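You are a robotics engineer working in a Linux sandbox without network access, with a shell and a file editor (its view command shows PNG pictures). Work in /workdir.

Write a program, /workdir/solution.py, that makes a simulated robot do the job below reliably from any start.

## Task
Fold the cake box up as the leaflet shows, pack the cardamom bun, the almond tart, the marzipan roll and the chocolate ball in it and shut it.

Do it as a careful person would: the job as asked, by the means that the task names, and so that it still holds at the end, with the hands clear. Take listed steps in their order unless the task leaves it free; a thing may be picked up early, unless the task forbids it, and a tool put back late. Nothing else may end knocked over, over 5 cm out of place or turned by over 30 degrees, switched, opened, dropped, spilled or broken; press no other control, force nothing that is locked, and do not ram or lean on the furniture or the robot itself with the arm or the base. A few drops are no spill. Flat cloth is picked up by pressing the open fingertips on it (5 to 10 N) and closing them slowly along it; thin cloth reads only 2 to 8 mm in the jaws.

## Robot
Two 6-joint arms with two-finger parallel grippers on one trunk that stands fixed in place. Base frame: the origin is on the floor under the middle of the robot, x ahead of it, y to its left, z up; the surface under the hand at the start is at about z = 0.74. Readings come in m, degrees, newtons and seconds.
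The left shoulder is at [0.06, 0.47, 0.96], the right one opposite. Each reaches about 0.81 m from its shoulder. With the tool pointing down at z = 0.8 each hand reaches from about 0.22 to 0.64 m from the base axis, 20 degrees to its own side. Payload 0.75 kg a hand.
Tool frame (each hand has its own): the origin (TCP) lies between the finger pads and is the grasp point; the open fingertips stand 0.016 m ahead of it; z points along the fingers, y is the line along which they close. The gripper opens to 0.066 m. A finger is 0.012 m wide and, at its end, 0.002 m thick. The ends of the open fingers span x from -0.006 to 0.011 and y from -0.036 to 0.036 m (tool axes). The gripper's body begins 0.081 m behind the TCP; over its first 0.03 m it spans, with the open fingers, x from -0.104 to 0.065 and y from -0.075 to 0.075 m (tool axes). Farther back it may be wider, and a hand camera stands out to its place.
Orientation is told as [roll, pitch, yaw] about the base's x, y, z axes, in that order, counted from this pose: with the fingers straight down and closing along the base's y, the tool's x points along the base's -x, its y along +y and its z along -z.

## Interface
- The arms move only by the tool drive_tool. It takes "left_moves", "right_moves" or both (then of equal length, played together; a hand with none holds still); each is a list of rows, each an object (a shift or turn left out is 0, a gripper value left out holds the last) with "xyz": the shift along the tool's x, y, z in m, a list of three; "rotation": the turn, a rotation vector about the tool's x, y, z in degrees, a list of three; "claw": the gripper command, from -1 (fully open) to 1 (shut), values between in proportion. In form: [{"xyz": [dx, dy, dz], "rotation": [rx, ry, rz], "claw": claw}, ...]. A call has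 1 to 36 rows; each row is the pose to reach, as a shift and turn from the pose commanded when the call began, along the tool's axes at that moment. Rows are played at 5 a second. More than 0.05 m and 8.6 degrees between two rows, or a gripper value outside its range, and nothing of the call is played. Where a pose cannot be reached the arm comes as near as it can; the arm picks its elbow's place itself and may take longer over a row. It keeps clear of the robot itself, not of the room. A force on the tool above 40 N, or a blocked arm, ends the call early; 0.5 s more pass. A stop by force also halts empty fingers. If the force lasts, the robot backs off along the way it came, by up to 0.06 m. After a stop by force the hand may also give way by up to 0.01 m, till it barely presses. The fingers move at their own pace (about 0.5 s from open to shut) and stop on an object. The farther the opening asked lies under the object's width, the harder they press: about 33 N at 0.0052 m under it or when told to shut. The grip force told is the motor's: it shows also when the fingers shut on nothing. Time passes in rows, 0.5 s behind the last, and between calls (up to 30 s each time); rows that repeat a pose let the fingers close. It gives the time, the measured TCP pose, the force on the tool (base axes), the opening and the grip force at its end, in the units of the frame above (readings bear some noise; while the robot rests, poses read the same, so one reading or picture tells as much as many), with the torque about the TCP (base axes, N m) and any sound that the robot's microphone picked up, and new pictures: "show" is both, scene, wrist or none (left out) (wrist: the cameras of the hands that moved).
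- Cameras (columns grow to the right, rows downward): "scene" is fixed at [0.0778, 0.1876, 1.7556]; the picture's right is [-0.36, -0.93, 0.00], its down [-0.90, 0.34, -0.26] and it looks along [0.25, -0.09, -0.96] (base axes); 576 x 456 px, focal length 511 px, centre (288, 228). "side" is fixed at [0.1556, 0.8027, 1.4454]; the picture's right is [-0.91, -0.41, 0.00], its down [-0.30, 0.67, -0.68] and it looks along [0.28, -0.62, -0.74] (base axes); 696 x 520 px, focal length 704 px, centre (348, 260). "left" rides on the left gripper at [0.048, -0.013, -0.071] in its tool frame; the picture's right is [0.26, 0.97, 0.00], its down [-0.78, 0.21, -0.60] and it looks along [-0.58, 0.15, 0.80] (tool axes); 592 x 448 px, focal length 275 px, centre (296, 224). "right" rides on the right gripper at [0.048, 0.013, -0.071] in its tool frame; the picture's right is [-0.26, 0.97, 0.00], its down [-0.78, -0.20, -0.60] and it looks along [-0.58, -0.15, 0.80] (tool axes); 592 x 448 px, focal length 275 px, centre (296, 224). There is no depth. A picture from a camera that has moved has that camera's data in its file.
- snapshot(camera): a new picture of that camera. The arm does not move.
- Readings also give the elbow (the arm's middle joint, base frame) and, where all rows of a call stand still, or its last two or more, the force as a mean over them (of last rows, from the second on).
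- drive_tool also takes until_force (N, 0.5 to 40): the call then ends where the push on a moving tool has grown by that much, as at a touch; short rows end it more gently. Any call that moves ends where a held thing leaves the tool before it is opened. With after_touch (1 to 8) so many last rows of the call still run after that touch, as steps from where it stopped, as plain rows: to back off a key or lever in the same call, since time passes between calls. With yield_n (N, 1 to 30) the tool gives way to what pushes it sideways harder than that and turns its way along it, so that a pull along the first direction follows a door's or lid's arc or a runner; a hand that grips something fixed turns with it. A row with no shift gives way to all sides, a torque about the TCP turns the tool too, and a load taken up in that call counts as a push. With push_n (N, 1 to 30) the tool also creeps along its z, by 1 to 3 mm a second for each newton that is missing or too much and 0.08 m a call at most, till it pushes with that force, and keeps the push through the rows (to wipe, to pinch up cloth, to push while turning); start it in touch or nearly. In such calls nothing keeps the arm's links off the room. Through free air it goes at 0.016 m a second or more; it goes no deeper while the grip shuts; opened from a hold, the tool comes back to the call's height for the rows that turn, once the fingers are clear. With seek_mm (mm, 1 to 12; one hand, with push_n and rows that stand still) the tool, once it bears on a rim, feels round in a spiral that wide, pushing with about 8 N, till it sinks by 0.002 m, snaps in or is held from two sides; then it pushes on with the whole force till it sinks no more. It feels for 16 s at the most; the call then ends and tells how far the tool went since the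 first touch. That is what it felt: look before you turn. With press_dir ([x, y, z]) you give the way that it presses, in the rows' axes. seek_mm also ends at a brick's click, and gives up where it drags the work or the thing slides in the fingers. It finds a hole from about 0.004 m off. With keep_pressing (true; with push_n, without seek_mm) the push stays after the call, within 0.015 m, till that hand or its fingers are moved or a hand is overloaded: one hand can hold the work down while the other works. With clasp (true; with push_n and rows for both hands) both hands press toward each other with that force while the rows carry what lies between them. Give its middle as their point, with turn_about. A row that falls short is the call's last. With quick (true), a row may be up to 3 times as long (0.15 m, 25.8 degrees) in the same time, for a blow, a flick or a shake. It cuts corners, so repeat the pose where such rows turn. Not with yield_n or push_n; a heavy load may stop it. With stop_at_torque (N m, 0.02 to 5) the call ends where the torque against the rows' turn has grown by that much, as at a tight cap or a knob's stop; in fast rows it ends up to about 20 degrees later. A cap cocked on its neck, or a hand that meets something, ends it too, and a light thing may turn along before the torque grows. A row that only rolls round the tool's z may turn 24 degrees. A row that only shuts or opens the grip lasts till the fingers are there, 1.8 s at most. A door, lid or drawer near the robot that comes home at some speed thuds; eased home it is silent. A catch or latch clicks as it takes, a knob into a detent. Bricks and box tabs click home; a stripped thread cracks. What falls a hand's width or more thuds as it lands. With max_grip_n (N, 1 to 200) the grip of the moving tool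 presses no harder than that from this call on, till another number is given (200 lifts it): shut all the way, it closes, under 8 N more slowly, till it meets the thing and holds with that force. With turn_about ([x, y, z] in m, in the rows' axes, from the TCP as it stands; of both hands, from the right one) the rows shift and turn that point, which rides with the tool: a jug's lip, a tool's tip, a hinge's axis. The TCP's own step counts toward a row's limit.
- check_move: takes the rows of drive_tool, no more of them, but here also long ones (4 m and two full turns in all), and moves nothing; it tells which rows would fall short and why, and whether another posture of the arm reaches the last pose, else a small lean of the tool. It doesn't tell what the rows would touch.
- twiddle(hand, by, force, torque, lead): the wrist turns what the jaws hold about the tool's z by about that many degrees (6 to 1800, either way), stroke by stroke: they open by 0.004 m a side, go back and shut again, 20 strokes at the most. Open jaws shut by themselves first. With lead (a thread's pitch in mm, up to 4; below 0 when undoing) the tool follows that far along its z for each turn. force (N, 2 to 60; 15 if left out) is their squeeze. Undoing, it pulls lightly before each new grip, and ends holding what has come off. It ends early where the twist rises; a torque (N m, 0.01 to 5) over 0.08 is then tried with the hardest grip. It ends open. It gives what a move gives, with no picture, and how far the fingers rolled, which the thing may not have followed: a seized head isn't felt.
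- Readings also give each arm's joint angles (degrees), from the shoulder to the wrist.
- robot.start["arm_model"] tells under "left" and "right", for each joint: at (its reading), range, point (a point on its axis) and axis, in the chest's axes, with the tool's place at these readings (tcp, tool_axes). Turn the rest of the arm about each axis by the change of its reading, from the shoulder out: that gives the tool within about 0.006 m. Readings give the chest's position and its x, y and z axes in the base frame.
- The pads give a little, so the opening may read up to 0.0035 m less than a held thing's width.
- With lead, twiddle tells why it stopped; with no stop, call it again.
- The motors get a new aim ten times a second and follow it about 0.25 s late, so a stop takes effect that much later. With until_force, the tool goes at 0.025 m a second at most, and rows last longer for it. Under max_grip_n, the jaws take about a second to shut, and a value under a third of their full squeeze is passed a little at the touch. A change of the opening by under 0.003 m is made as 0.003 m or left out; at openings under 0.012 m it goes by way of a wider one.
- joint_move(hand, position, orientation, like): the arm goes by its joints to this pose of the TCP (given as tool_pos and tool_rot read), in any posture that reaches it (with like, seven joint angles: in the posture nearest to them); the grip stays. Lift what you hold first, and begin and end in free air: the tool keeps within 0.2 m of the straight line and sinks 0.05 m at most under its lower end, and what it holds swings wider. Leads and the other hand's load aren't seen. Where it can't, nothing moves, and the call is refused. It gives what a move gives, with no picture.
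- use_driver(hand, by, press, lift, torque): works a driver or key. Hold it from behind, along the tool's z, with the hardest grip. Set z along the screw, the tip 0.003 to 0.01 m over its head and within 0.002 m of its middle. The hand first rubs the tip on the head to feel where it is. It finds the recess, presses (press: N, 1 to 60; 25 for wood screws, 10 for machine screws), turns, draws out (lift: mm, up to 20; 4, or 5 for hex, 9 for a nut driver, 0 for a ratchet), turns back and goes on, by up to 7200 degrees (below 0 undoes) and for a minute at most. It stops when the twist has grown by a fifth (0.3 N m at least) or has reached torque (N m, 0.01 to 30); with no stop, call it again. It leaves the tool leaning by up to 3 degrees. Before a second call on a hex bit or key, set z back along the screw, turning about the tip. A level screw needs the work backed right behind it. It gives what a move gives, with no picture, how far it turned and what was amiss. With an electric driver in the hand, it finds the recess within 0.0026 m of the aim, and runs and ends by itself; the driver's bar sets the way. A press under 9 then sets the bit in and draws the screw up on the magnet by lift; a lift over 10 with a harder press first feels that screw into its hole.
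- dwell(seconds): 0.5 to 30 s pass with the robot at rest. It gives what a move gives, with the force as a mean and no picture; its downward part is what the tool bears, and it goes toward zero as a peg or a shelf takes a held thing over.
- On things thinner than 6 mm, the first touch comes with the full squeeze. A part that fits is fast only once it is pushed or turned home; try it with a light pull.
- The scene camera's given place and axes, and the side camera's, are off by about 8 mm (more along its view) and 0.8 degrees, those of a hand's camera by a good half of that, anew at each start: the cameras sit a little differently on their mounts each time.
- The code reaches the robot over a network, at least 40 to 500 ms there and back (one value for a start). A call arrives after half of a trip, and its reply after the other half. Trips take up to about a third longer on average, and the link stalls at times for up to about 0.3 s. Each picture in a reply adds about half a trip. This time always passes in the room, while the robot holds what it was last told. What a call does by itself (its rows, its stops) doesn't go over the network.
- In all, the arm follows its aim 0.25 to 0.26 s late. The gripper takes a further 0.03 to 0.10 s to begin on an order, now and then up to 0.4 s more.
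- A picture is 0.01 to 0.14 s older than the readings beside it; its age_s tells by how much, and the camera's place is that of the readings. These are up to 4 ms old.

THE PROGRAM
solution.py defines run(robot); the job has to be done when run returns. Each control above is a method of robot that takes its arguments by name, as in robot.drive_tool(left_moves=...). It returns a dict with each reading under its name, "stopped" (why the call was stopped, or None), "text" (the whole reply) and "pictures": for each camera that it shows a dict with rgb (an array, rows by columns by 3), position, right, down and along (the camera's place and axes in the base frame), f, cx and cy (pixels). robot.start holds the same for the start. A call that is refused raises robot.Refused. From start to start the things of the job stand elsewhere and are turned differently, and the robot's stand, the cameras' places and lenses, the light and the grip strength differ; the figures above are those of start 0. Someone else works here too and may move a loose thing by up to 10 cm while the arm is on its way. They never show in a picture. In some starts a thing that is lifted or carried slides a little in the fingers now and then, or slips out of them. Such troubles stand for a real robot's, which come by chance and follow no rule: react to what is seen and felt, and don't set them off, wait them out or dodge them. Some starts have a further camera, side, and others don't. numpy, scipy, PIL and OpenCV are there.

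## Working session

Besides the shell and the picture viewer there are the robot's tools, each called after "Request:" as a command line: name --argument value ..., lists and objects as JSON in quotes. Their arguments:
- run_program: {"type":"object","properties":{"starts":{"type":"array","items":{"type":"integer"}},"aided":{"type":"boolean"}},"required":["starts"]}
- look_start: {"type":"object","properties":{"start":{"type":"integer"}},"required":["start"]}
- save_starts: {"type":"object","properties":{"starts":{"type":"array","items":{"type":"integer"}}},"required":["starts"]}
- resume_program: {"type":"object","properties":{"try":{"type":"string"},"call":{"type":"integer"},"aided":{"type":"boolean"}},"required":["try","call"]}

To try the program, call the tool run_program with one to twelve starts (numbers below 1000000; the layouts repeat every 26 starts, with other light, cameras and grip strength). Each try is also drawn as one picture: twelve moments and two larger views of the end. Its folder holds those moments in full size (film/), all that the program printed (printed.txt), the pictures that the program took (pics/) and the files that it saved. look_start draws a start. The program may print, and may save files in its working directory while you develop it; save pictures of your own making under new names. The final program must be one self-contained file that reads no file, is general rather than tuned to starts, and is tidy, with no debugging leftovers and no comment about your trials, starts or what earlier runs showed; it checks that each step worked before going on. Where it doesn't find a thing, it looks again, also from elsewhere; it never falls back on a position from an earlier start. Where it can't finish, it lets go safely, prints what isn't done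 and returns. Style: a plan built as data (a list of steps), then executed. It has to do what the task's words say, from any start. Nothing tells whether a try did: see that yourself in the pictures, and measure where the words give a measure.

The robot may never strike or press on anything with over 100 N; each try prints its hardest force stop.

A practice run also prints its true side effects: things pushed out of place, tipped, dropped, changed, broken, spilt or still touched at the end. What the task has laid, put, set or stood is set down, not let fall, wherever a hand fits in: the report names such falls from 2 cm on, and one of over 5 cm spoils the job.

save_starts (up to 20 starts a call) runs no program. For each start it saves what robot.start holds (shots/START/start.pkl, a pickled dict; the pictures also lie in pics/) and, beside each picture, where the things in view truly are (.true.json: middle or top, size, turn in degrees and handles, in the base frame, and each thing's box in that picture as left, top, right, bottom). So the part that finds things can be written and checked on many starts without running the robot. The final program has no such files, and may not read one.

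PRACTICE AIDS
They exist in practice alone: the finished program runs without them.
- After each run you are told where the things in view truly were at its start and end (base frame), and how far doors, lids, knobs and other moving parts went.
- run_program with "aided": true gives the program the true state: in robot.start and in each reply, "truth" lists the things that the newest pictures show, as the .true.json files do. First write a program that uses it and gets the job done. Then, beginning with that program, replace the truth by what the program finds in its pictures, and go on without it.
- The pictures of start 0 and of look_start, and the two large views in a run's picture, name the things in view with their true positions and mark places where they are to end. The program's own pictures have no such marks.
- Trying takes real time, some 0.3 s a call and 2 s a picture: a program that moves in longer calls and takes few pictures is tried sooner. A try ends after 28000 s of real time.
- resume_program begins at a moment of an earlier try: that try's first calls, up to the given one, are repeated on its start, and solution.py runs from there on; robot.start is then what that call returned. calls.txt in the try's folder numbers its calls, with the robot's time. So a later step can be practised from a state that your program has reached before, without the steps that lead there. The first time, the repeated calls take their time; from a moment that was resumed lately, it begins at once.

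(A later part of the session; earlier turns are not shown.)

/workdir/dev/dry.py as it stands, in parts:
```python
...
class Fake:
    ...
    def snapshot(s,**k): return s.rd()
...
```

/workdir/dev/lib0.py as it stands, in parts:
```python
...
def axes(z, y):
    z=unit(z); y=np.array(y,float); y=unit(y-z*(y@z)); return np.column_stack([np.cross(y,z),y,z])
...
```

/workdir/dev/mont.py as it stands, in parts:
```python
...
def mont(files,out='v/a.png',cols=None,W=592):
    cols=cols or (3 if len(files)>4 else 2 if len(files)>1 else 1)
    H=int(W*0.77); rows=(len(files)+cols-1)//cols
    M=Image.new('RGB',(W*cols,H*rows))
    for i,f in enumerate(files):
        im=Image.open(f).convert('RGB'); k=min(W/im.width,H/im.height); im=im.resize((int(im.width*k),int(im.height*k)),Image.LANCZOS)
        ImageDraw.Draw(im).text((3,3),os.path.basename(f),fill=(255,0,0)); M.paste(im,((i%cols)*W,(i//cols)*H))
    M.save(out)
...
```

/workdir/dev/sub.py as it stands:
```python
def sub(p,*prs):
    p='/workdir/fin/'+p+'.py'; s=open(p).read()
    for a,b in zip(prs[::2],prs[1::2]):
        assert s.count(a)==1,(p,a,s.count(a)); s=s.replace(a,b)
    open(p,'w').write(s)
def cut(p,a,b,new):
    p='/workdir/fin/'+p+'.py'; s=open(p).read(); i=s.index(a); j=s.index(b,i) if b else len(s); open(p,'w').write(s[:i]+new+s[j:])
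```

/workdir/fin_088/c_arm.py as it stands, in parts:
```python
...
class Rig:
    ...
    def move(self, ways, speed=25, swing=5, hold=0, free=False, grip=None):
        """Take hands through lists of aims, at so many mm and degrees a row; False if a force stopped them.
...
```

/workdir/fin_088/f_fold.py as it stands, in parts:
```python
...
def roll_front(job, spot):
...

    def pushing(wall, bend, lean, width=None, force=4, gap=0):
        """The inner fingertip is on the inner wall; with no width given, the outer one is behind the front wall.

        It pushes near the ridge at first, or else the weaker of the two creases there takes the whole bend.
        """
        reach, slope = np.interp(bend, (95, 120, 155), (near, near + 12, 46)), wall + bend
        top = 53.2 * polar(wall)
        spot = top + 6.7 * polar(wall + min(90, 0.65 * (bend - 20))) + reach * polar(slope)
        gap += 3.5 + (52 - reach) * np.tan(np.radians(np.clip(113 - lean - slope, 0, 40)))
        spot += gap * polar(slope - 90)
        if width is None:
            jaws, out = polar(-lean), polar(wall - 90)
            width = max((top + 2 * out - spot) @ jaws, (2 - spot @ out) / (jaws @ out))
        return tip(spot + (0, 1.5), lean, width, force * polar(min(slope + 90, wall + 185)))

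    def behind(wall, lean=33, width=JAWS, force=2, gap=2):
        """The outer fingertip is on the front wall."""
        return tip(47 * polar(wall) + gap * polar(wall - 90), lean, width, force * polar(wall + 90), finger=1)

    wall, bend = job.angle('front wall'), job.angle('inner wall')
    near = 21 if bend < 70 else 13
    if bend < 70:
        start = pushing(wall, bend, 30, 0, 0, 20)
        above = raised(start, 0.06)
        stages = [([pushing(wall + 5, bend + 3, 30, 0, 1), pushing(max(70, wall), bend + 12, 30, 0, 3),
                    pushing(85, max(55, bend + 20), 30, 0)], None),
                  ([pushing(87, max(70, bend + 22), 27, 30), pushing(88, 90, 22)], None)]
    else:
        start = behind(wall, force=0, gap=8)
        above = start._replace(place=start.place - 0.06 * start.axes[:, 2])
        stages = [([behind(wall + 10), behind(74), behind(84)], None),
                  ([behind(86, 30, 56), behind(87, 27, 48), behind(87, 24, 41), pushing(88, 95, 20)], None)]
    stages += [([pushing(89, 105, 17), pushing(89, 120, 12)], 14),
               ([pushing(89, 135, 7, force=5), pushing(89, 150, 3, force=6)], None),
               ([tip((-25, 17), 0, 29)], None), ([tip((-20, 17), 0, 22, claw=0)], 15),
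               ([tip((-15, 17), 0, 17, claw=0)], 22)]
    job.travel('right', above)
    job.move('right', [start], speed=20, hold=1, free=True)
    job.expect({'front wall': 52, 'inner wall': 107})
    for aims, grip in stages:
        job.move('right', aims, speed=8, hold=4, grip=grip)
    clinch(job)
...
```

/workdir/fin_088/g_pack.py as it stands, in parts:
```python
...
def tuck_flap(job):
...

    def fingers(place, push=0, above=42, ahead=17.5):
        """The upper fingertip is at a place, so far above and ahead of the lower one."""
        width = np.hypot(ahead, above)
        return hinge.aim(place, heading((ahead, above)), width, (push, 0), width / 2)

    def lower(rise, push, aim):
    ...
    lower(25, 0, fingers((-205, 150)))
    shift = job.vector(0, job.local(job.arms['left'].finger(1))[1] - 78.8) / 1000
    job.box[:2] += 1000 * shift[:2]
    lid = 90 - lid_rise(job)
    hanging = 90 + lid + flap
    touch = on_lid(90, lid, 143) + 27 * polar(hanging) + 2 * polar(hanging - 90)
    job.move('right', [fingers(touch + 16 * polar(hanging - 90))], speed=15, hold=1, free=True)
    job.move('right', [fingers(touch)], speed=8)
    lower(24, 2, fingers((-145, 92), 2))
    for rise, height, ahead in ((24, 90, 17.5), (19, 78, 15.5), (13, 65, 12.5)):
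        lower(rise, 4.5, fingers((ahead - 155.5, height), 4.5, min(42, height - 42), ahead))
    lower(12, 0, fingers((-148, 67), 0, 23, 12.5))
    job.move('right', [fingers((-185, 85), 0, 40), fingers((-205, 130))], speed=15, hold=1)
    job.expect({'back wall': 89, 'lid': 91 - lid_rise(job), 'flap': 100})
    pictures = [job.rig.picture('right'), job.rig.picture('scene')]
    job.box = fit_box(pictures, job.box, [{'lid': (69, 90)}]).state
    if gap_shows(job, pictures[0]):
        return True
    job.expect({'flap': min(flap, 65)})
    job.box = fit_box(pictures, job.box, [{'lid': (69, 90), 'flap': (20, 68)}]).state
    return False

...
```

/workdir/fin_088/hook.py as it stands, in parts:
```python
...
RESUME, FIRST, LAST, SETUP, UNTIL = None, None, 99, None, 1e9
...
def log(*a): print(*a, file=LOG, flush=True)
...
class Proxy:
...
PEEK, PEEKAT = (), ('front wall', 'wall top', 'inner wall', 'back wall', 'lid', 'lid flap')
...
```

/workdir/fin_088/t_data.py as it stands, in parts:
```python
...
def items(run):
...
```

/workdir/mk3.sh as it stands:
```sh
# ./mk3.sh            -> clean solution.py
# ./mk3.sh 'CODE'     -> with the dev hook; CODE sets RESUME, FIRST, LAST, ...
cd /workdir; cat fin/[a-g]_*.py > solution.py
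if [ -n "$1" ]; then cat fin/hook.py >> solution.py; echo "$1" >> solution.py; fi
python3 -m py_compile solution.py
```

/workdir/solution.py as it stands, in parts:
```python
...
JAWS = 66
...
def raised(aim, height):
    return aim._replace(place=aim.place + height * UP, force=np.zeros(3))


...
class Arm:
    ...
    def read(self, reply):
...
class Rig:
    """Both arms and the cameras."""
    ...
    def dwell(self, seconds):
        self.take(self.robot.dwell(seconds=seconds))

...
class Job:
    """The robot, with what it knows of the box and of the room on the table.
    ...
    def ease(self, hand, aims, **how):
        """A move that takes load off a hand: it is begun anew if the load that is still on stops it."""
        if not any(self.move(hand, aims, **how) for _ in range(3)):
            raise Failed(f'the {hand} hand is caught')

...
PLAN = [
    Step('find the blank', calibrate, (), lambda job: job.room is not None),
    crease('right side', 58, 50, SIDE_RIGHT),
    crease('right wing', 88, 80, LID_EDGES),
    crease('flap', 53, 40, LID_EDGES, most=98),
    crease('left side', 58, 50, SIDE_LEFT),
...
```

```bash
cd /workdir; python3 - <<'E'
exec(open('/workdir/dev/sub.py').read())
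sub('f_fold',
"def pushing(wall, bend, lean, width=None, force=4, gap=0):","def pushing(wall, bend, lean, force, width=None, gap=0):",
"np.interp(bend, (95, 120, 155), (near, near + 12, 46))","np.interp(bend, (105, 120, 155), (10, 22, 46))",
"min(90, 0.65 * (bend - 20))","min(90, 0.7 * (bend - 20))",
"    near = 21 if bend < 70 else 13\n","",
"start = pushing(wall, bend, 30, 0, 0, 20)","start = pushing(wall, bend, 30, 0, 0, 20)",
"""[pushing(wall + 5, bend + 3, 30, 0, 1), pushing(max(70, wall), bend + 12, 30, 0, 3),
                    pushing(85, max(55, bend + 20), 30, 0)]""",
"""[pushing(wall + 5, bend + 3, 30, 1, 0), pushing(max(70, wall), bend + 8, 30, 3, 0),
                    pushing(86, max(55, bend + 20), 30, 6, 0)]""",
"[pushing(87, max(70, bend + 22), 27, 30), pushing(88, 90, 22)]","[pushing(87, max(70, bend + 22), 27, 8, 22), pushing(88, 90, 22, 9)]",
"pushing(88, 95, 20)]","pushing(88, 95, 20, 6)]",
"[pushing(89, 105, 17), pushing(89, 120, 12)]","[pushing(89, 105, 17, 9), pushing(89, 120, 12, 6)]",
"[pushing(89, 135, 7, force=5), pushing(89, 150, 3, force=6)]","[pushing(89, 135, 7, 5), pushing(89, 150, 3, 6)]")
E
cat > dev/x9.py <<'E'
PEEK=('roll_front','clinch','press_peak'); PEEKAT=('front wall','wall top','inner wall','left side','right side','left front ear','right front ear')
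_m2=Rig.move
def _split(self,ways,*a,**k):
    if SPLIT and sys._getframe(2).f_code.co_name=='roll_front' and len(ways.get('right',()))>1:
        aims=ways['right']
        for aim in aims[:-1]: _m2(self,{'right':[aim]},*a,**dict(k,hold=0))
        return _m2(self,{'right':aims[-1:]},*a,**k)
    return _m2(self,ways,*a,**k)
SPLIT=True; Rig.move=_split
_callers=callers
def callers(n=3): return '<'.join([c for c in _callers(n+3).split('<') if c not in('_split','callers')][:n])
def CONFIG(t):
    T={1231:'084_start204/1418',1543:'083_start166/1364',1597:'083_start173/1754'}
    return dict(RESUME=T[min(T,key=lambda k:abs(k-t))],FIRST=14,LAST=14)
PLAN[14]=PLAN[14]._replace(tries=1)
_run9=run
def run(robot):
    if not 2230<robot.start['time_s']<2240: return _run9(robot)
    def see(tag):
        T={}
        for c in ('scene','left','right'): T.update({t['name']:t for t in robot.snapshot(camera=c).get('truth',[])})
        r=robot.dwell(seconds=.5)
        log(tag,{k:v for k,v in r.items() if k.endswith(('tool_pos','tool_rot','width','ft_force','finger_force'))})
        log('   ',{n.replace('cake box ',''):t.get('now',t['centre']) for n,t in T.items()})
    see('at')
    global P,JOB
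    P=Proxy(robot); robot.start=dict(robot.start,pictures={}); P.start=robot.start; job=Job(P); JOB=job
    for hand,arm in job.arms.items():
        aim=raised(arm.aim,0)._replace(claw=min(JAWS,arm.width+14)); back=aim._replace(place=aim.place-.025*aim.axes[:,2])
        job.ease(hand,[aim,aim,back],speed=15,hold=1,grip=200); see(hand+' back')
        job.ease(hand,[raised(back,.07)],speed=15,hold=1); see(hand+' up')
E
./mk3.sh "$(cat dev/x9.py)"; git diff --no-index fin_088/f_fold.py fin/f_fold.py | grep '^[+-]' | cut -c1-130
```

```text
bash: git: command not found
```

Request:
resume_program --try "084_start204" --call 1418 --aided true

```text
start 204: the program ran to its end; ended at 1314 s after 108 calls; force stops 16, the hardest at 48 N; side effects: none; picture: runs/089_start204/film.png
truly, at the start (base frame, m): cake box middle [0.378, 0.155, 0.741], turned 2.0 degrees; cardamom bun middle [0.369, -0.141, 0.757], turned -163.0 degrees; cake box inside top [0.378, 0.156, 0.743], turned 2.0 degrees; almond tart middle [0.316, -0.253, 0.757], turned -79.0 degrees; marzipan roll middle [0.399, -0.229, 0.756], turned -68.0 degrees; chocolate ball middle [0.288, -0.162, 0.759], turned -163.0 degrees; cake box front wall middle [0.381, 0.052, 0.741], turned to -0.0 degrees (shut 90.0, open 0.0); cake box wall top middle [0.382, 0.022, 0.741], turned to -0.0 degrees (shut 90.0, open 0.0); cake box left side middle [0.26, 0.151, 0.741], turned to -0.0 degrees (shut 90.0, open 0.0); cake box left front ear middle [0.263, 0.049, 0.741], turned to -0.0 degrees (shut 90.0, open 0.0); cake box inner wall middle [0.383, -0.008, 0.741], turned to -0.0 degrees (shut 90.0, open 0.0); cake tray middle [0.344, -0.198, 0.745], turned -163.0 degrees; cake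 box back wall middle [0.375, 0.258, 0.741], turned to -0.0 degrees (shut 90.0, open 0.0); cake box right side middle [0.496, 0.159, 0.741], turned to -0.0 degrees (shut 90.0, open 0.0); cake box right front ear middle [0.499, 0.056, 0.741], turned to -0.0 degrees (shut 90.0, open 0.0); cake box left back ear middle [0.257, 0.253, 0.741], turned to 0.0 degrees (shut 90.0, open 0.0)
truly, at the end (base frame, m): cake box middle [0.338, 0.112, 0.742], turned -6.0 degrees; cardamom bun middle [0.369, -0.141, 0.757], turned -163.0 degrees; cake box inside top [0.338, 0.113, 0.743], turned -6.0 degrees; almond tart middle [0.316, -0.253, 0.757], turned -79.0 degrees; marzipan roll middle [0.399, -0.229, 0.756], turned -68.0 degrees; chocolate ball middle [0.288, -0.162, 0.759], turned -163.0 degrees; cake box wall top middle [0.331, 0.038, 0.795], turned to 80.2 degrees (shut 90.0, open 0.0); cake box right back ear middle [0.408, 0.183, 0.768], turned to 80.7 degrees (shut 90.0, open 0.0); cake box left back ear middle [0.282, 0.202, 0.768], turned to 66.5 degrees (shut 90.0, open 0.0); cake box right side middle [0.429, 0.103, 0.768], turned to 89.9 degrees (shut 90.0, open 0.0); cake box left side middle [0.247, 0.121, 0.768], turned to 90.0 degrees (shut 90.0, open 0.0); cake box inner wall middle [0.331, 0.042, 0.77], turned to 98.9 degrees (shut 90.0, open 0.0); cake box front wall middle [0.331, 0.035, 0.768], turned to 89.6 degrees (shut 90.0, open 0.0); cake box back wall middle [0.348, 0.214, 0.741], turned to -0.0 degrees (shut 90.0, open 0.0); cake box right front ear middle [0.393, 0.032, 0.768], turned to 89.6 degrees (shut 90.0, open 0.0); cake box left front ear middle [0.269, 0.045, 0.768], turned to 89.6 degrees (shut 90.0, open 0.0)
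truly, parts that move: cake box front wall turns from 90 (shut) to 0 (open) degrees: -0 at the start, -0.1 to 91.2 on the way, 89.6 at the end; cake box wall top turns from 90 (shut) to 0 (open) degrees: -0 at the start, -0 to 97.1 on the way, 80.2 at the end; cake box left side turns from 90 (shut) to 0 (open) degrees: -0 at the start, -0 to 150.9 on the way, 90 at the end; cake box left front ear turns from 90 (shut) to 0 (open) degrees: -0 at the start, -45.1 to 148.9 on the way, 89.6 at the end; cake box inner wall turns from 90 (shut) to 0 (open) degrees: -0 at the start, -0 to 109.2 on the way, 98.9 at the end; cake box back wall turns from 90 (shut) to 0 (open) degrees: -0 at the start, -0.7 to 0.2 on the way, -0 at the end; cake box right side turns from 90 (shut) to 0 (open) degrees: -0 at the start, -0 to 146.2 on the way, 89.9 at the end; cake box right front ear turns from 90 (shut) to 0 (open) degrees: -0 at the start, -27.6 to 143.7 on the way, 89.6 at the end
```

```bash
cd /workdir; r=$(ls -d runs/*_start204 | tail -1); echo $r; grep -E "roll_front|clinch|PEEK|STOP|TEXT|^---|FAILED|CRASH" $r/log.txt | grep -v "travel<\|land<\|carry<\|build<hold" | sed 's/front wall=/fw/; s/wall top=/H1=/; s/inner wall=/H2=/; s/left side=/ls/; s/right side=/rs/; s/left front ear=/lfe/; s/right front ear=/rfe/; s/roll_front<lock_front/roll/' | cut -c1-140 | head -70
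```

```text
runs/089_start204
  1452 roll r 1265.5 [-25.2 -157.3 35.0] e -0.8 -0.5 -2.9 / -0.5 -0.0 -0.2 ff 0 0 0 F 4 2 5 b 0 w 0.0 20.6
  PEEK fw44.0 H1=1.2 H2=21.7 ls89.3 rs86.9 lfe86.0 rfe83.6 tilt 0 338 111 -6
  1456 roll r 1267.5 [-27.3 -126.2 52.5] e -2.9 1.6 -0.9 / -0.1 0.3 0.3 ff -0 1 0 F -7 -12 4 b -2 w 0.0 20.4
  PEEK fw49.6 H1=1.2 H2=21.7 ls89.0 rs86.1 lfe86.3 rfe83.8 tilt 0 338 111 -6
  1460 roll r 1269.3 [-31.4 -92.8 67.2] e -7.0 4.3 -1.4 / 0.1 0.6 0.2 ff -0 3 -1 F -6 -14 2 b -4 w 0.0 20.4
  PEEK fw73.8 H1=1.3 H2=21.8 ls88.5 rs84.8 lfe88.3 rfe87.2 tilt 0 338 111 -6
  1464 roll r 1271.8 [-32.6 -72.2 63.7] e -8.2 0.1 -6.1 / -1.0 0.7 0.7 ff -0 4 -5 F -8 -23 7 b -1 w 0.0 21.1
  PEEK fw91.2 H1=9.2 H2=23.0 ls88.1 rs84.4 lfe109.7 rfe100.9 tilt 0 338 112 -6
  1468 roll r 1273.2 [-32.1 -65.4 65.6] e -7.5 2.2 -1.8 / -0.5 -0.3 1.0 ff -0 3 -7 F -4 -13 11 b 5 w 22.4 0.8
  PEEK fw91.1 H1=20.6 H2=33.4 ls88.1 rs84.4 lfe107.2 rfe99.2 tilt 0 338 113 -6
  1472 roll r 1275.3 [-31.8 -64.0 64.2] e -7.0 -0.6 1.2 / -1.0 -0.6 2.0 ff -0 0 -9 F -9 -14 17 b 11 w 18.9 1.1
  PEEK fw90.8 H1=27.9 H2=39.1 ls88.2 rs84.3 lfe98.6 rfe94.3 tilt 0 338 113 -6
  1476 roll r 1276.6 [-31.7 -62.0 61.3] e -6.9 -1.0 2.3 / -1.1 -0.4 2.0 ff 0 -1 -9 F -9 -11 15 b 9 w 19.2 1.9
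  PEEK fw90.5 H1=48.3 H2=39.1 ls88.3 rs84.5 lfe92.3 rfe93.8 tilt 0 338 113 -6
  1480 roll r 1278.7 [-27.6 -54.1 43.6] e -2.9 -4.1 -5.6 / -1.4 -0.2 1.1 ff 0 -0 -6 F -7 -15 7 b 1 w 29.8 1.3
  PEEK fw87.9 H1=92.3 H2=42.4 ls89.3 rs89.3 lfe89.5 rfe89.5 tilt 0 339 113 -6
  1484 roll r 1280.0 [-26.4 -48.3 33.0] e -1.7 -3.2 -2.8 / -0.8 0.1 0.7 ff 0 -0 -5 F -5 -15 6 b -1 w 34.2 1.5
  PEEK fw88.4 H1=96.6 H2=46.5 ls90.0 rs90.0 lfe89.8 rfe89.7 tilt 0 339 113 -6
  1488 roll r 1282.1 [-27.0 -48.6 12.0] e -2.4 -3.4 -7.8 / -1.2 0.3 0.6 ff 0 -0 -6 F -6 -16 5 b -3 w 34.2 1.2
  PEEK fw88.9 H1=97.1 H2=62.7 ls90.0 rs90.0 lfe89.5 rfe89.5 tilt 0 339 113 -6
  1492 roll r 1284.0 [-27.6 -49.7 14.7] e -3.1 1.4 -2.2 / -0.3 0.3 0.4 ff 0 0 0 F -7 -19 2 b -7 w 29.8 1.2
  PEEK fw88.8 H1=96.4 H2=62.7 ls90.0 rs90.0 lfe89.5 rfe89.5 tilt 0 338 113 -6
  1496 roll r 1285.9 [-27.7 -52.0 15.2] e -3.1 4.2 -1.8 / 0.1 0.2 0.5 ff 0 0 0 F 3 13 0 b 4 w 22.6 13.4
  PEEK fw88.9 H1=93.7 H2=67.3 ls90.0 rs90.0 lfe89.6 rfe89.6 tilt 0 338 112 -6
  1500 roll r 1287.8 [-27.8 -55.3 15.7] e -3.2 5.0 -1.4 / 0.6 0.1 0.6 ff 0 0 0 F 8 29 -2 b 10 w 19.5 17.2
  PEEK fw88.8 H1=84.8 H2=80.4 ls90.0 rs90.0 lfe89.5 rfe89.5 tilt 0 338 112 -6
  1504 clinch<roll_front r 1289.7 [-27.6 -66.0 16.2] e -3.1 2.8 -0.8 / 0.1 0.1 0.8 ff 0 0 0 F 5 22 -1 b 8 w 8.3 25.4
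  PEEK fw89.9 H1=71.0 H2=109.2 ls90.0 rs89.9 lfe89.6 rfe89.6 tilt 0 338 112 -6
  1508 clinch<roll_front r 1291.5 [-27.6 -66.0 16.2] e -3.1 2.7 -0.8 / 0.1 0.2 0.8 ff 0 0 0 F 4 18 -1 b 7 w 8.6 13.9
  PEEK fw89.9 H1=71.0 H2=109.1 ls90.0 rs89.9 lfe89.6 rfe89.6 tilt 0 338 112 -6
TEXT 1512 ['heard: click, click']
  1512 build<clinch r 1293.5 [-27.5 -65.9 15.1] e -3.0 2.7 -0.1 / -0.1 0.6 0.6 ff 0 0 -16 F -5 -11 16 b 11 w 8.7 12.8
--- survey<look_at_roll 1526 t1314 338 112 -6 d -3.5 0.7 0.9 fw90 iw179 f64 rs90 rfe90 rbe81 rw92(-5) ls90 lfe90 lbe66 lw93 
```

Request:
resume_program --try "088_start239" --call 2088 --aided true

```text
start 239: the program crashed; ended at 2238 s after 4 calls; force stops 18, the hardest at 49 N; side effects: cake box roll is still touched; cake box lid is still touched; cake box flap is still touched; picture: runs/090_start239/film.png
truly, at the start (base frame, m): cake box middle [0.344, 0.155, 0.741], turned 11.0 degrees; cardamom bun middle [0.414, -0.102, 0.757], turned -127.0 degrees; cake box inside top [0.343, 0.156, 0.743], turned 11.0 degrees; almond tart middle [0.439, -0.224, 0.757], turned -43.0 degrees; marzipan roll middle [0.491, -0.155, 0.756], turned -32.0 degrees; chocolate ball middle [0.362, -0.167, 0.759], turned -127.0 degrees; cake tray middle [0.428, -0.163, 0.745], turned -127.0 degrees; cake box left front ear middle [0.248, 0.031, 0.741], turned to -0.0 degrees (shut 90.0, open 0.0); cake box left side middle [0.228, 0.131, 0.741], turned to 0.0 degrees (shut 90.0, open 0.0); cake box front wall middle [0.364, 0.053, 0.741], turned to -0.0 degrees (shut 90.0, open 0.0); cake box wall top middle [0.37, 0.024, 0.741], turned to -0.0 degrees (shut 90.0, open 0.0); cake box inner wall middle [0.376, -0.005, 0.741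], turned to -0.0 degrees (shut 90.0, open 0.0); cake box left back ear middle [0.208, 0.232, 0.741], turned to 0.0 degrees (shut 90.0, open 0.0); cake box back wall middle [0.323, 0.256, 0.741], turned to -0.0 degrees (shut 90.0, open 0.0); cake box right front ear middle [0.48, 0.078, 0.741], turned to -0.0 degrees (shut 90.0, open 0.0); cake box right side middle [0.459, 0.178, 0.741], turned to -0.0 degrees (shut 90.0, open 0.0)
truly, at the end (base frame, m): cake box middle [0.346, 0.115, 0.741], turned -6.0 degrees; cardamom bun middle [0.374, 0.143, 0.756], turned -83.0 degrees; cake box inside top [0.346, 0.117, 0.743], turned -6.0 degrees; almond tart middle [0.318, 0.103, 0.756], turned -106.0 degrees; marzipan roll middle [0.393, 0.098, 0.755], turned 59.0 degrees; chocolate ball middle [0.301, 0.162, 0.758], turned -108.0 degrees; cake box wall top middle [0.338, 0.043, 0.794], turned to 90.2 degrees (shut 90.0, open 0.0); cake box lid flap middle [0.341, 0.067, 0.813], turned to 144.5 degrees (shut 90.0, open 0.0); cake box lid middle [0.346, 0.121, 0.812], turned to 74.9 degrees (shut 90.0, open 0.0); cake box front wall middle [0.338, 0.039, 0.768], turned to 90.2 degrees (shut 90.0, open 0.0); cake box inner wall middle [0.339, 0.046, 0.768], turned to 89.0 degrees (shut 90.0, open 0.0); cake box back wall middle [0.353, 0.191, 0.768], turned to 90.8 degrees (shut 90.0, open 0.0); cake box left front ear middle [0.276, 0.049, 0.768], turned to 90.2 degrees (shut 90.0, open 0.0); cake box right front ear middle [0.4, 0.036, 0.768], turned to 89.8 degrees (shut 90.0, open 0.0); cake box left back ear middle [0.29, 0.189, 0.768], turned to 100.7 degrees (shut 90.0, open 0.0); cake box right back ear middle [0.415, 0.176, 0.768], turned to 100.9 degrees (shut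 90.0, open 0.0)
truly, parts that move: cake box left front ear turns from 90 (shut) to 0 (open) degrees: -0 at the start, -22.2 to 148.6 on the way, 90.2 at the end; cake box left side turns from 90 (shut) to 0 (open) degrees: 0 at the start, 0 to 144.2 on the way, 88.7 at the end; cake box front wall turns from 90 (shut) to 0 (open) degrees: -0 at the start, -0.1 to 91.7 on the way, 90.2 at the end; cake box wall top turns from 90 (shut) to 0 (open) degrees: -0 at the start, -0.1 to 97.9 on the way, 90.2 at the end; cake box inner wall turns from 90 (shut) to 0 (open) degrees: -0 at the start, -0.2 to 108.5 on the way, 89 at the end; cake box left back ear turns from 90 (shut) to 0 (open) degrees: 0 at the start, -22.1 to 165.5 on the way, 100.7 at the end; cake box back wall turns from 90 (shut) to 0 (open) degrees: -0 at the start, -1.1 to 91 on the way, 90.8 at the end; cake box right front ear turns from 90 (shut) to 0 (open) degrees: -0 at the start, -46.9 to 141.7 on the way, 89.8 at the end
Traceback (most recent call last):
  File "solution.py", line 2242, in run
    see('at')
    ~~~^^^^^^
  File "solution.py", line 2241, in see
    log('   ',{n.replace('cake box ',''):t.get('now',t['centre']) for n,t in T.items()})
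                                                     ~^^^^^^^^^^
KeyError: 'centre'
```

```bash
cd /workdir; r=$(ls -d runs/*_start239 | tail -1); echo $r; grep -v "^  [0-9]" $r/log.txt | sed "s/'//g" | cut -c1-620; ls $r/pics | grep png | tr '\n' ' '; cat dev/mont.py
```

```text
runs/090_start239
at {left_tool_pos: [0.3481, 0.1628, 0.8179], left_tool_rot: [-11.6, -2.5, -8.9], left_ft_force: [-0.3, 2.2, 5.9], left_width: 0.0654, left_finger_force: 0.0, right_tool_pos: [0.3351, 0.0346, 0.8123], right_tool_rot: [62.4, 2.7, -7.8], right_ft_force: [-1.9, -0.9, 2.2], right_width: 0.0247, right_finger_force: 0.0}
2161_scene.png 2162_left.png 2163_right.png import sys,os
from PIL import Image, ImageDraw
def mont(files,out='v/a.png',cols=None,W=592):
    cols=cols or (3 if len(files)>4 else 2 if len(files)>1 else 1)
    H=int(W*0.77); rows=(len(files)+cols-1)//cols
    M=Image.new('RGB',(W*cols,H*rows))
    for i,f in enumerate(files):
        im=Image.open(f).convert('RGB'); k=min(W/im.width,H/im.height); im=im.resize((int(im.width*k),int(im.height*k)),Image.LANCZOS)
        ImageDraw.Draw(im).text((3,3),os.path.basename(f),fill=(255,0,0)); M.paste(im,((i%cols)*W,(i//cols)*H))
    M.save(out)
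if __name__=='__main__':
    a=sys.argv[1:]; W=592; cols=None
    if a[0].isdigit(): W=int(a.pop(0))
    if a[0].isdigit(): cols=int(a.pop(0))
    mont(a,W=W,cols=cols)
```

```bash
cd /workdir; python3 dev/mont.py 600 2 runs/090_start239/pics/2163_right.png runs/090_start239/pics/2162_left.png; for r in runs/084_*; do echo -n "${r:14}: "; awk '/=== STEP 21/{f=1} f&&/lower<tuck_flap r/{print $5,$6,$7,"ez",$11,"w",$(NF-1) "|"}' $r/log.txt | tr '\n' ' ' | cut -c1-330; echo; done
```

```text
182: [-2.9 -127.3 150.0] ez 0.0 w 45.5| [-2.1 -65.5 95.1] ez 3.0 w 45.5| [-3.5 -61.0 87.3] ez -2.8 w 45.8| [-4.7 -62.9 75.1] ez -2.7 w 38.9| [-7.0 -66.2 58.6] ez -6.1 w 25.8| [-2.4 -70.6 67.4] ez 0.6 w 25.8| 

185: [0.1 -128.4 149.5] ez -0.3 w 45.1| [-0.2 -128.6 149.2] ez -0.6 w 45.1| [-0.7 -66.6 93.6] ez 1.7 w 45.1| [-1.9 -61.8 87.2] ez -2.6 w 45.1| [-3.3 -63.0 76.3] ez -1.5 w 38.9| [-5.7 -66.3 60.0] ez -4.8 w 25.9| [-1.4 -72.5 67.6] ez 0.6 w 26.2| 

190: [0.5 -129.2 149.1] ez -0.7 w 45.1| [0.3 -129.3 148.8] ez -1.0 w 45.1| [1.5 -67.0 93.8] ez 1.9 w 45.1| [-0.4 -62.9 88.7] ez -1.1 w 45.1| [-1.0 -63.7 75.8] ez -2.1 w 39.0| [-2.7 -66.4 60.6] ez -4.4 w 26.2| [-0.5 -71.2 66.8] ez -0.2 w 26.2| 

191: 
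194: [1.0 -128.8 149.9] ez 0.0 w 45.1| [2.0 -66.7 94.5] ez 2.7 w 44.9| [0.6 -62.0 89.5] ez -0.5 w 45.6| [-0.9 -62.6 76.7] ez -1.4 w 39.4| [-3.8 -65.9 61.1] ez -4.0 w 26.4| [0.5 -73.0 64.7] ez -2.3 w 26.4| [0.9 -130.2 148.0] ez -2.4 w 46.6| [1.2 -129.9 149.0] ez -1.4 w 46.6| [-2.7 -65.4 94.0] ez 1.5 w 46.6| [-1.6 -61.5 85.8] ez -4.0 w

195: [-0.6 -128.6 150.8] ez 0.7 w 45.8| [-0.2 -66.2 96.2] ez 3.9 w 45.9| [-3.4 -61.7 87.6] ez -2.6 w 46.1| [-3.4 -63.8 74.6] ez -3.2 w 39.0| [-5.9 -66.5 60.9] ez -4.0 w 25.9| [0.4 -71.9 67.2] ez 0.2 w 26.1| 

196: [-0.6 -129.3 149.4] ez -0.3 w 45.0| [-1.3 -66.8 96.5] ez 4.6 w 45.0| [-2.3 -61.6 88.2] ez -1.7 w 45.4| [-3.7 -62.9 75.0] ez -2.9 w 39.2| [-6.3 -66.0 59.1] ez -5.7 w 25.9| [0.1 -72.1 67.3] ez 0.2 w 26.3| 

198: 
200: [0.0 -128.3 151.1] ez 0.9 w 45.9| [-0.4 -128.9 150.1] ez -0.1 w 45.9| [-0.7 -67.3 94.3] ez 2.0 w 45.9| [-1.7 -62.3 86.0] ez -4.2 w 46.2| [-3.6 -63.2 75.4] ez -2.6 w 39.4| [-5.3 -66.0 61.2] ez -3.9 w 26.5| [-1.5 -71.5 68.6] ez 1.5 w 26.5| [-1.1 -129.8 152.0] ez 1.6 w 46.4| [-0.6 -129.5 153.3] ez 2.9 w 46.4| [-4.9 -66.2 91.5] ez -

203: [0.9 -127.7 150.4] ez 0.6 w 45.0| [-1.0 -65.5 95.4] ez 3.4 w 45.1| [-0.4 -62.0 86.3] ez -3.5 w 45.1| [-1.6 -62.0 76.0] ez -2.0 w 39.1| [-4.2 -64.9 59.0] ez -6.0 w 26.2| [0.4 -72.0 65.0] ez -2.0 w 26.2| 

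204: 
206: [0.1 -129.8 150.3] ez 0.4 w 45.1| [1.3 -66.8 94.0] ez 2.2 w 45.1| [0.4 -61.7 86.2] ez -3.6 w 45.3| [-1.0 -62.6 76.0] ez -2.2 w 39.6| [-1.0 -62.5 75.7] ez -2.4 w 39.4| [-4.0 -66.8 61.7] ez -3.4 w 26.4| [0.9 -71.8 66.5] ez -0.6 w 26.4| 
```

View /workdir/v/a.png

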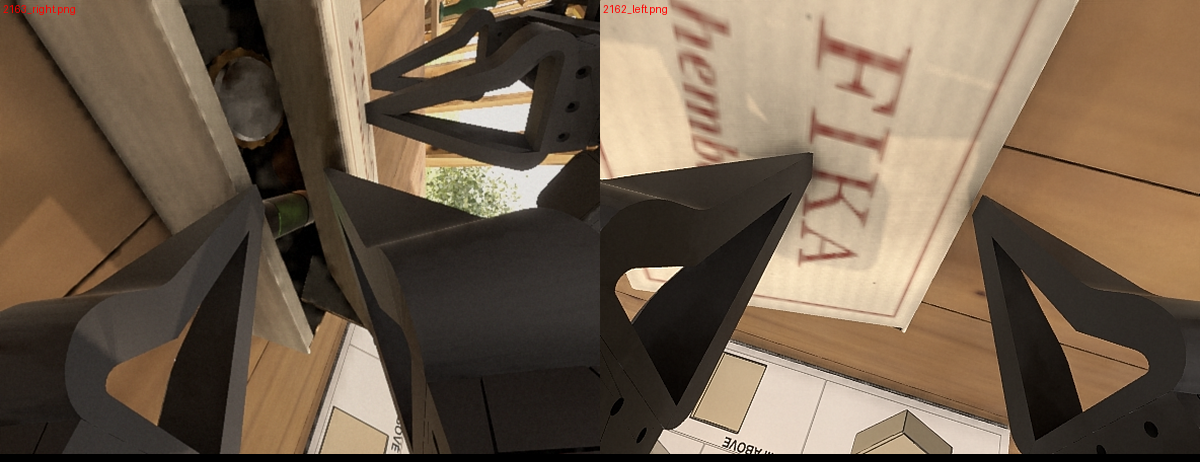

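```bash
cd /workdir; python3 - <<'E'
exec(open('/workdir/dev/sub.py').read())
sub('g_pack',
"def fingers(place, push=0, above=42, ahead=17.5):","def fingers(place, push=0, above=44, ahead=17.5):",
"""    lower(24, 2, fingers((-145, 92), 2))
    for rise, height, ahead in ((24, 90, 17.5), (19, 78, 15.5), (13, 65, 12.5)):
        lower(rise, 4.5, fingers((ahead - 155.5, height), 4.5, min(42, height - 42), ahead))
    lower(12, 0, fingers((-148, 67), 0, 23, 12.5))
    job.move('right', [fingers((-185, 85), 0, 40), fingers((-205, 130))], speed=15, hold=1)
""",
"""    try:
        lower(24, 2, fingers((-145, 85), 2))
        for rise, height, ahead in ((24, 86, 17.5), (19, 78, 15.5), (13, 65, 12.5)):
            lower(rise, 4.5, fingers((ahead - 155.5, height), 4.5, height - 42, ahead))
        lower(12, 0, fingers((-148, 67), 0, 23, 12.5))
    finally:
        job.move('right', [fingers((-185, 85), 0, 40), fingers((-205, 130))], speed=15, hold=1)
""")
E
python3 - <<'E'
L=[l.split() for l in open('/workdir/runs/088_start252/calls.txt')]
s=[(int(l[0]),float(l[1])) for l in L if l[-1]=='snapshot']
import glob,os
pics=sorted(glob.glob('/workdir/runs/088_start252/pics/*.png'),key=lambda f:int(os.path.basename(f).split('_')[0]))
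print(len(s),len(pics))
out=[]
for T in (300,900,1600,2400,3200,4000,5000,6000,7000,7700,8100,8400):
    i=min(range(len(s)),key=lambda i:abs(s[i][1]-T))
    while 'scene' not in pics[i-len(s)]: i+=1
    out.append(pics[i-1-len(s)]); print(s[i],end=' ')
import sys; sys.path.insert(0,'/workdir/dev'); from mont import mont
mont(out,'/workdir/v/a.png',cols=4,W=380)
E
```

```text
1444 1448
(309, 330.2) (908, 925.4) (1577, 1628.0) (2325, 2407.1) (3110, 3213.8) (3895, 4006.1) (4876, 4998.4) (5833, 6013.2) (6739, 7006.3) (7382, 7718.9) (7734, 8104.5) (8000, 8400.1) 
```

View /workdir/v/a.png

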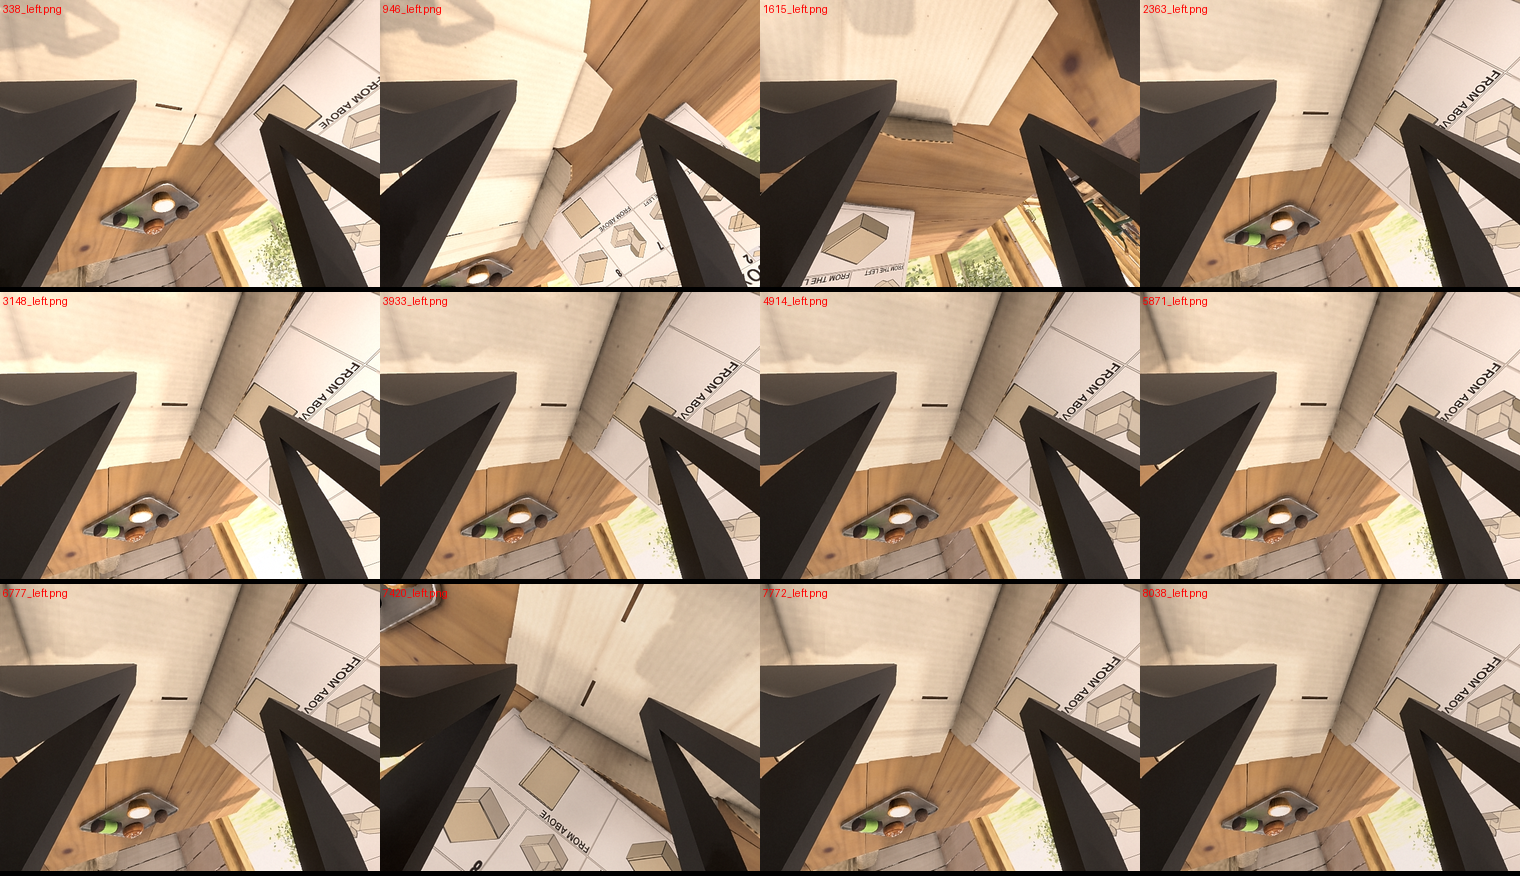

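```bash
cd /workdir; python3 - <<'E'
L=[l.split() for l in open('/workdir/runs/088_start252/calls.txt')]
import glob,os
pics=sorted(glob.glob('/workdir/runs/088_start252/pics/*.png'),key=lambda f:int(os.path.basename(f).split('_')[0]))
s=[(int(l[0]),float(l[1])) for l in L if l[-1]=='snapshot']
sc=[s[i] for i in range(len(s)) if 'scene' in pics[i-len(s)]]
out=''
for a,b in zip(sc,sc[1:]):
    n=b[0]-a[0]
    if 1500<a[1]<8700: out+= 'c' if n==15 else ' [%d@%d]'%(n,b[1])
print(out[:2500])
E
awk '/=== STEP 4 /{f=1} /=== STEP 7/{f=0} f' runs/084_start200/log.txt | grep -E "^(---|===)" | cut -c1-110 | head -40
```

```text
 [36@1541]ccc [36@1628]ccc [36@1714]ccc [38@1801]ccc [38@1890]ccc [36@1977]ccc [28@2056]ccc [34@2135]ccc [40@2223]ccc [38@2307]ccc [40@2392]ccc [32@2469]ccc [32@2546]ccc [34@2626]ccc [30@2702]ccc [28@2776]ccc [30@2854]ccc [38@2940]ccc [34@3019]ccc [36@3105]ccc [26@3182]ccc [44@3273]ccc [28@3348]ccc [30@3422]ccc [30@3498]ccc [28@3572]ccc [42@3657]ccc [40@3743]ccc [28@3818]ccc [38@3901]ccc [42@3991]ccc [44@4077]c [3@4100] [4@4106]cc [28@4163]ccc [32@4242]ccc [36@4320]ccc [40@4404]ccc [42@4490]ccc [36@4571]ccc [38@4652]ccc [34@4736]ccc [32@4818]ccc [36@4898]ccc [36@4983]ccc [28@5058]ccc [40@5147]ccc [32@5225]ccc [32@5306]ccc [34@5386]ccc [34@5470]ccc [44@5562]ccc [40@5650]ccc [3@5706] [4@5712] [34@5746]c [17@5780]c [36@5832]c [3@5854] [4@5860] [17@5878]c [3@5901] [4@5907] [46@5949]c [3@5972] [4@5979]cc [40@6049]ccc [42@6138]ccc [42@6229]c [3@6252] [4@6259]cc [39@6332]ccc [41@6426]c [3@6449] [4@6456]cc [30@6519]ccc [32@6606]ccc [42@6698]ccc [34@6789]ccc [30@6878]ccc [40@6970]ccc [30@7059]ccc [42@7158]cc [3@7199] [4@7205]c [52@7273]ccc [34@7358]ccc [38@7448]ccc [32@7532]ccc [38@7620]ccc [40@7718]ccc [38@7807]ccc [40@7900]ccc [30@7983]ccc [34@8070]ccc [44@8165]ccc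 [32@8250]ccc [40@8347]ccc [52@8449]ccc [40@8544]ccc [41@8639]ccc [43@8731]
=== STEP 4 fold the left side up 645 t790
--- carry<place 660 t812 402 241 -5 d 4.9 -2.2 -0.3 f56 rs73 rfe2 rw92 
--- unseat<pinch_up 694 t850 402 241 -6 d 5.3 -2.9 -0.3 f56 rs72 rfe2 rw92 
--- unseat<pinch_up 730 t891 406 236 -9 d 5.3 -2.6 -0.3 f56 rs72 rw92 ls3 
--- unseat<pinch_up 770 t936 407 234 -11 d 5.2 -2.8 -0.3 f56 rs72 rw92 ls15 
--- carry<place 785 t954 406 245 -6 d 4.7 -2.5 -0.3 f56 rs72 rw92 ls15 
--- unseat<lever_up 821 t994 406 243 -7 d 5.5 -2.6 -0.3 f56 rs72 rw92 ls35 
--- unseat<lever_up 855 t1033 420 239 -8 d 5.8 -2.9 -0.3 f56 rs72 rw92 ls70 
=== end None 855 t1033 420 239 -8 d 5.8 -2.9 -0.3 f56 rs72 rw92 ls70 
=== STEP 5 fold the left wing up 855 t1033
--- carry<place 870 t1051 406 245 -6 d 4.9 -1.7 -0.4 f56 rs72 rw91 ls70 
--- unseat<pinch_up 912 t1098 413 246 -5 d 5.9 -3.5 -0.3 f56 rs72 rw91 ls70 lw14 
--- unseat<lever_up 952 t1144 416 247 -5 d 5.9 -3.7 -0.4 f56 rs72 rw91 ls70 lw35 
--- carry<place 967 t1163 403 245 -5 d 5.1 -2.6 -0.2 f56 rs72 rw91 ls70 lw35 
--- unseat<lever_up 1003 t1204 406 246 -5 d 5.9 -3.1 -0.3 f56 rs72 rw91 ls70 lw76 
--- unseat<fold_over 1042 t1253 413 246 -5 d 5.6 -2.9 -0.3 f56 rs72 rw91 ls70 lw91 
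=== end None 1042 t1253 413 246 -5 d 5.6 -2.9 -0.3 f56 rs72 rw91 ls70 lw91 
=== STEP 6 fold the inner wall up 1042 t1253
--- unseat<pinch_up 1076 t1297 417 250 -7 d 5.0 -2.9 -0.4 f56 rs72 rw91 ls70 lw91 
--- unseat<pinch_up 1106 t1331 418 250 -7 d 5.2 -2.7 -0.2 f56 rs72 rw91 ls70 lw91 
--- unseat<pinch_up 1136 t1365 420 250 -6 d 5.0 -2.4 -0.4 f56 rs72 rw91 ls70 lw91(-4) 
--- carry<place 1151 t1385 405 242 -5 d 4.6 -2.2 -0.5 f56 rs72 rw91 ls69 lw91(-4) 
--- unseat<pinch_up 1193 t1432 406 245 -6 d 5.2 -2.3 -0.3 f56 rs72 rw91 ls69 lw91(-4) 
--- unseat<pinch_up 1225 t1472 408 245 -5 d 5.3 -2.7 -0.4 f56 rs72 rw91 ls69 lw91(-5) 
--- unseat<pinch_up 1263 t1515 413 250 -8 d 4.7 -2.7 -0.2 iw6 f56 rs72 rw91 ls69 lw91(-5) 
--- unseat<pinch_up 1307 t1563 420 256 -11 d 5.0 -2.8 -0.3 iw13 f56 rs72 rw91 ls69 lw91(-5) 
=== end None 1307 t1563 420 256 -11 d 5.0 -2.8 -0.3 iw13 f56 rs72 rw91 ls69 lw91(-5) 
```

```bash
cd /workdir; python3 - <<'E'
L=[l.split() for l in open('/workdir/runs/088_start252/calls.txt')]
s=[(int(l[0]),float(l[1])) for l in L if l[-1]=='snapshot']
import glob,os,sys
pics=sorted(glob.glob('/workdir/runs/088_start252/pics/*.png'),key=lambda f:int(os.path.basename(f).split('_')[0]))
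out=[]
for T in (1801,2392,3105,3901,4652,5386,6138,6878,7620,8070,8449,8639):
    i=min((i for i in range(len(s)) if 'scene' in pics[i-len(s)]),key=lambda i:abs(s[i][1]-T))
    out.append(pics[i-2-len(s)])
sys.path.insert(0,'/workdir/dev'); from mont import mont
mont(out,'/workdir/v/a.png',cols=4,W=380)
E
```

```text
(no output)
```

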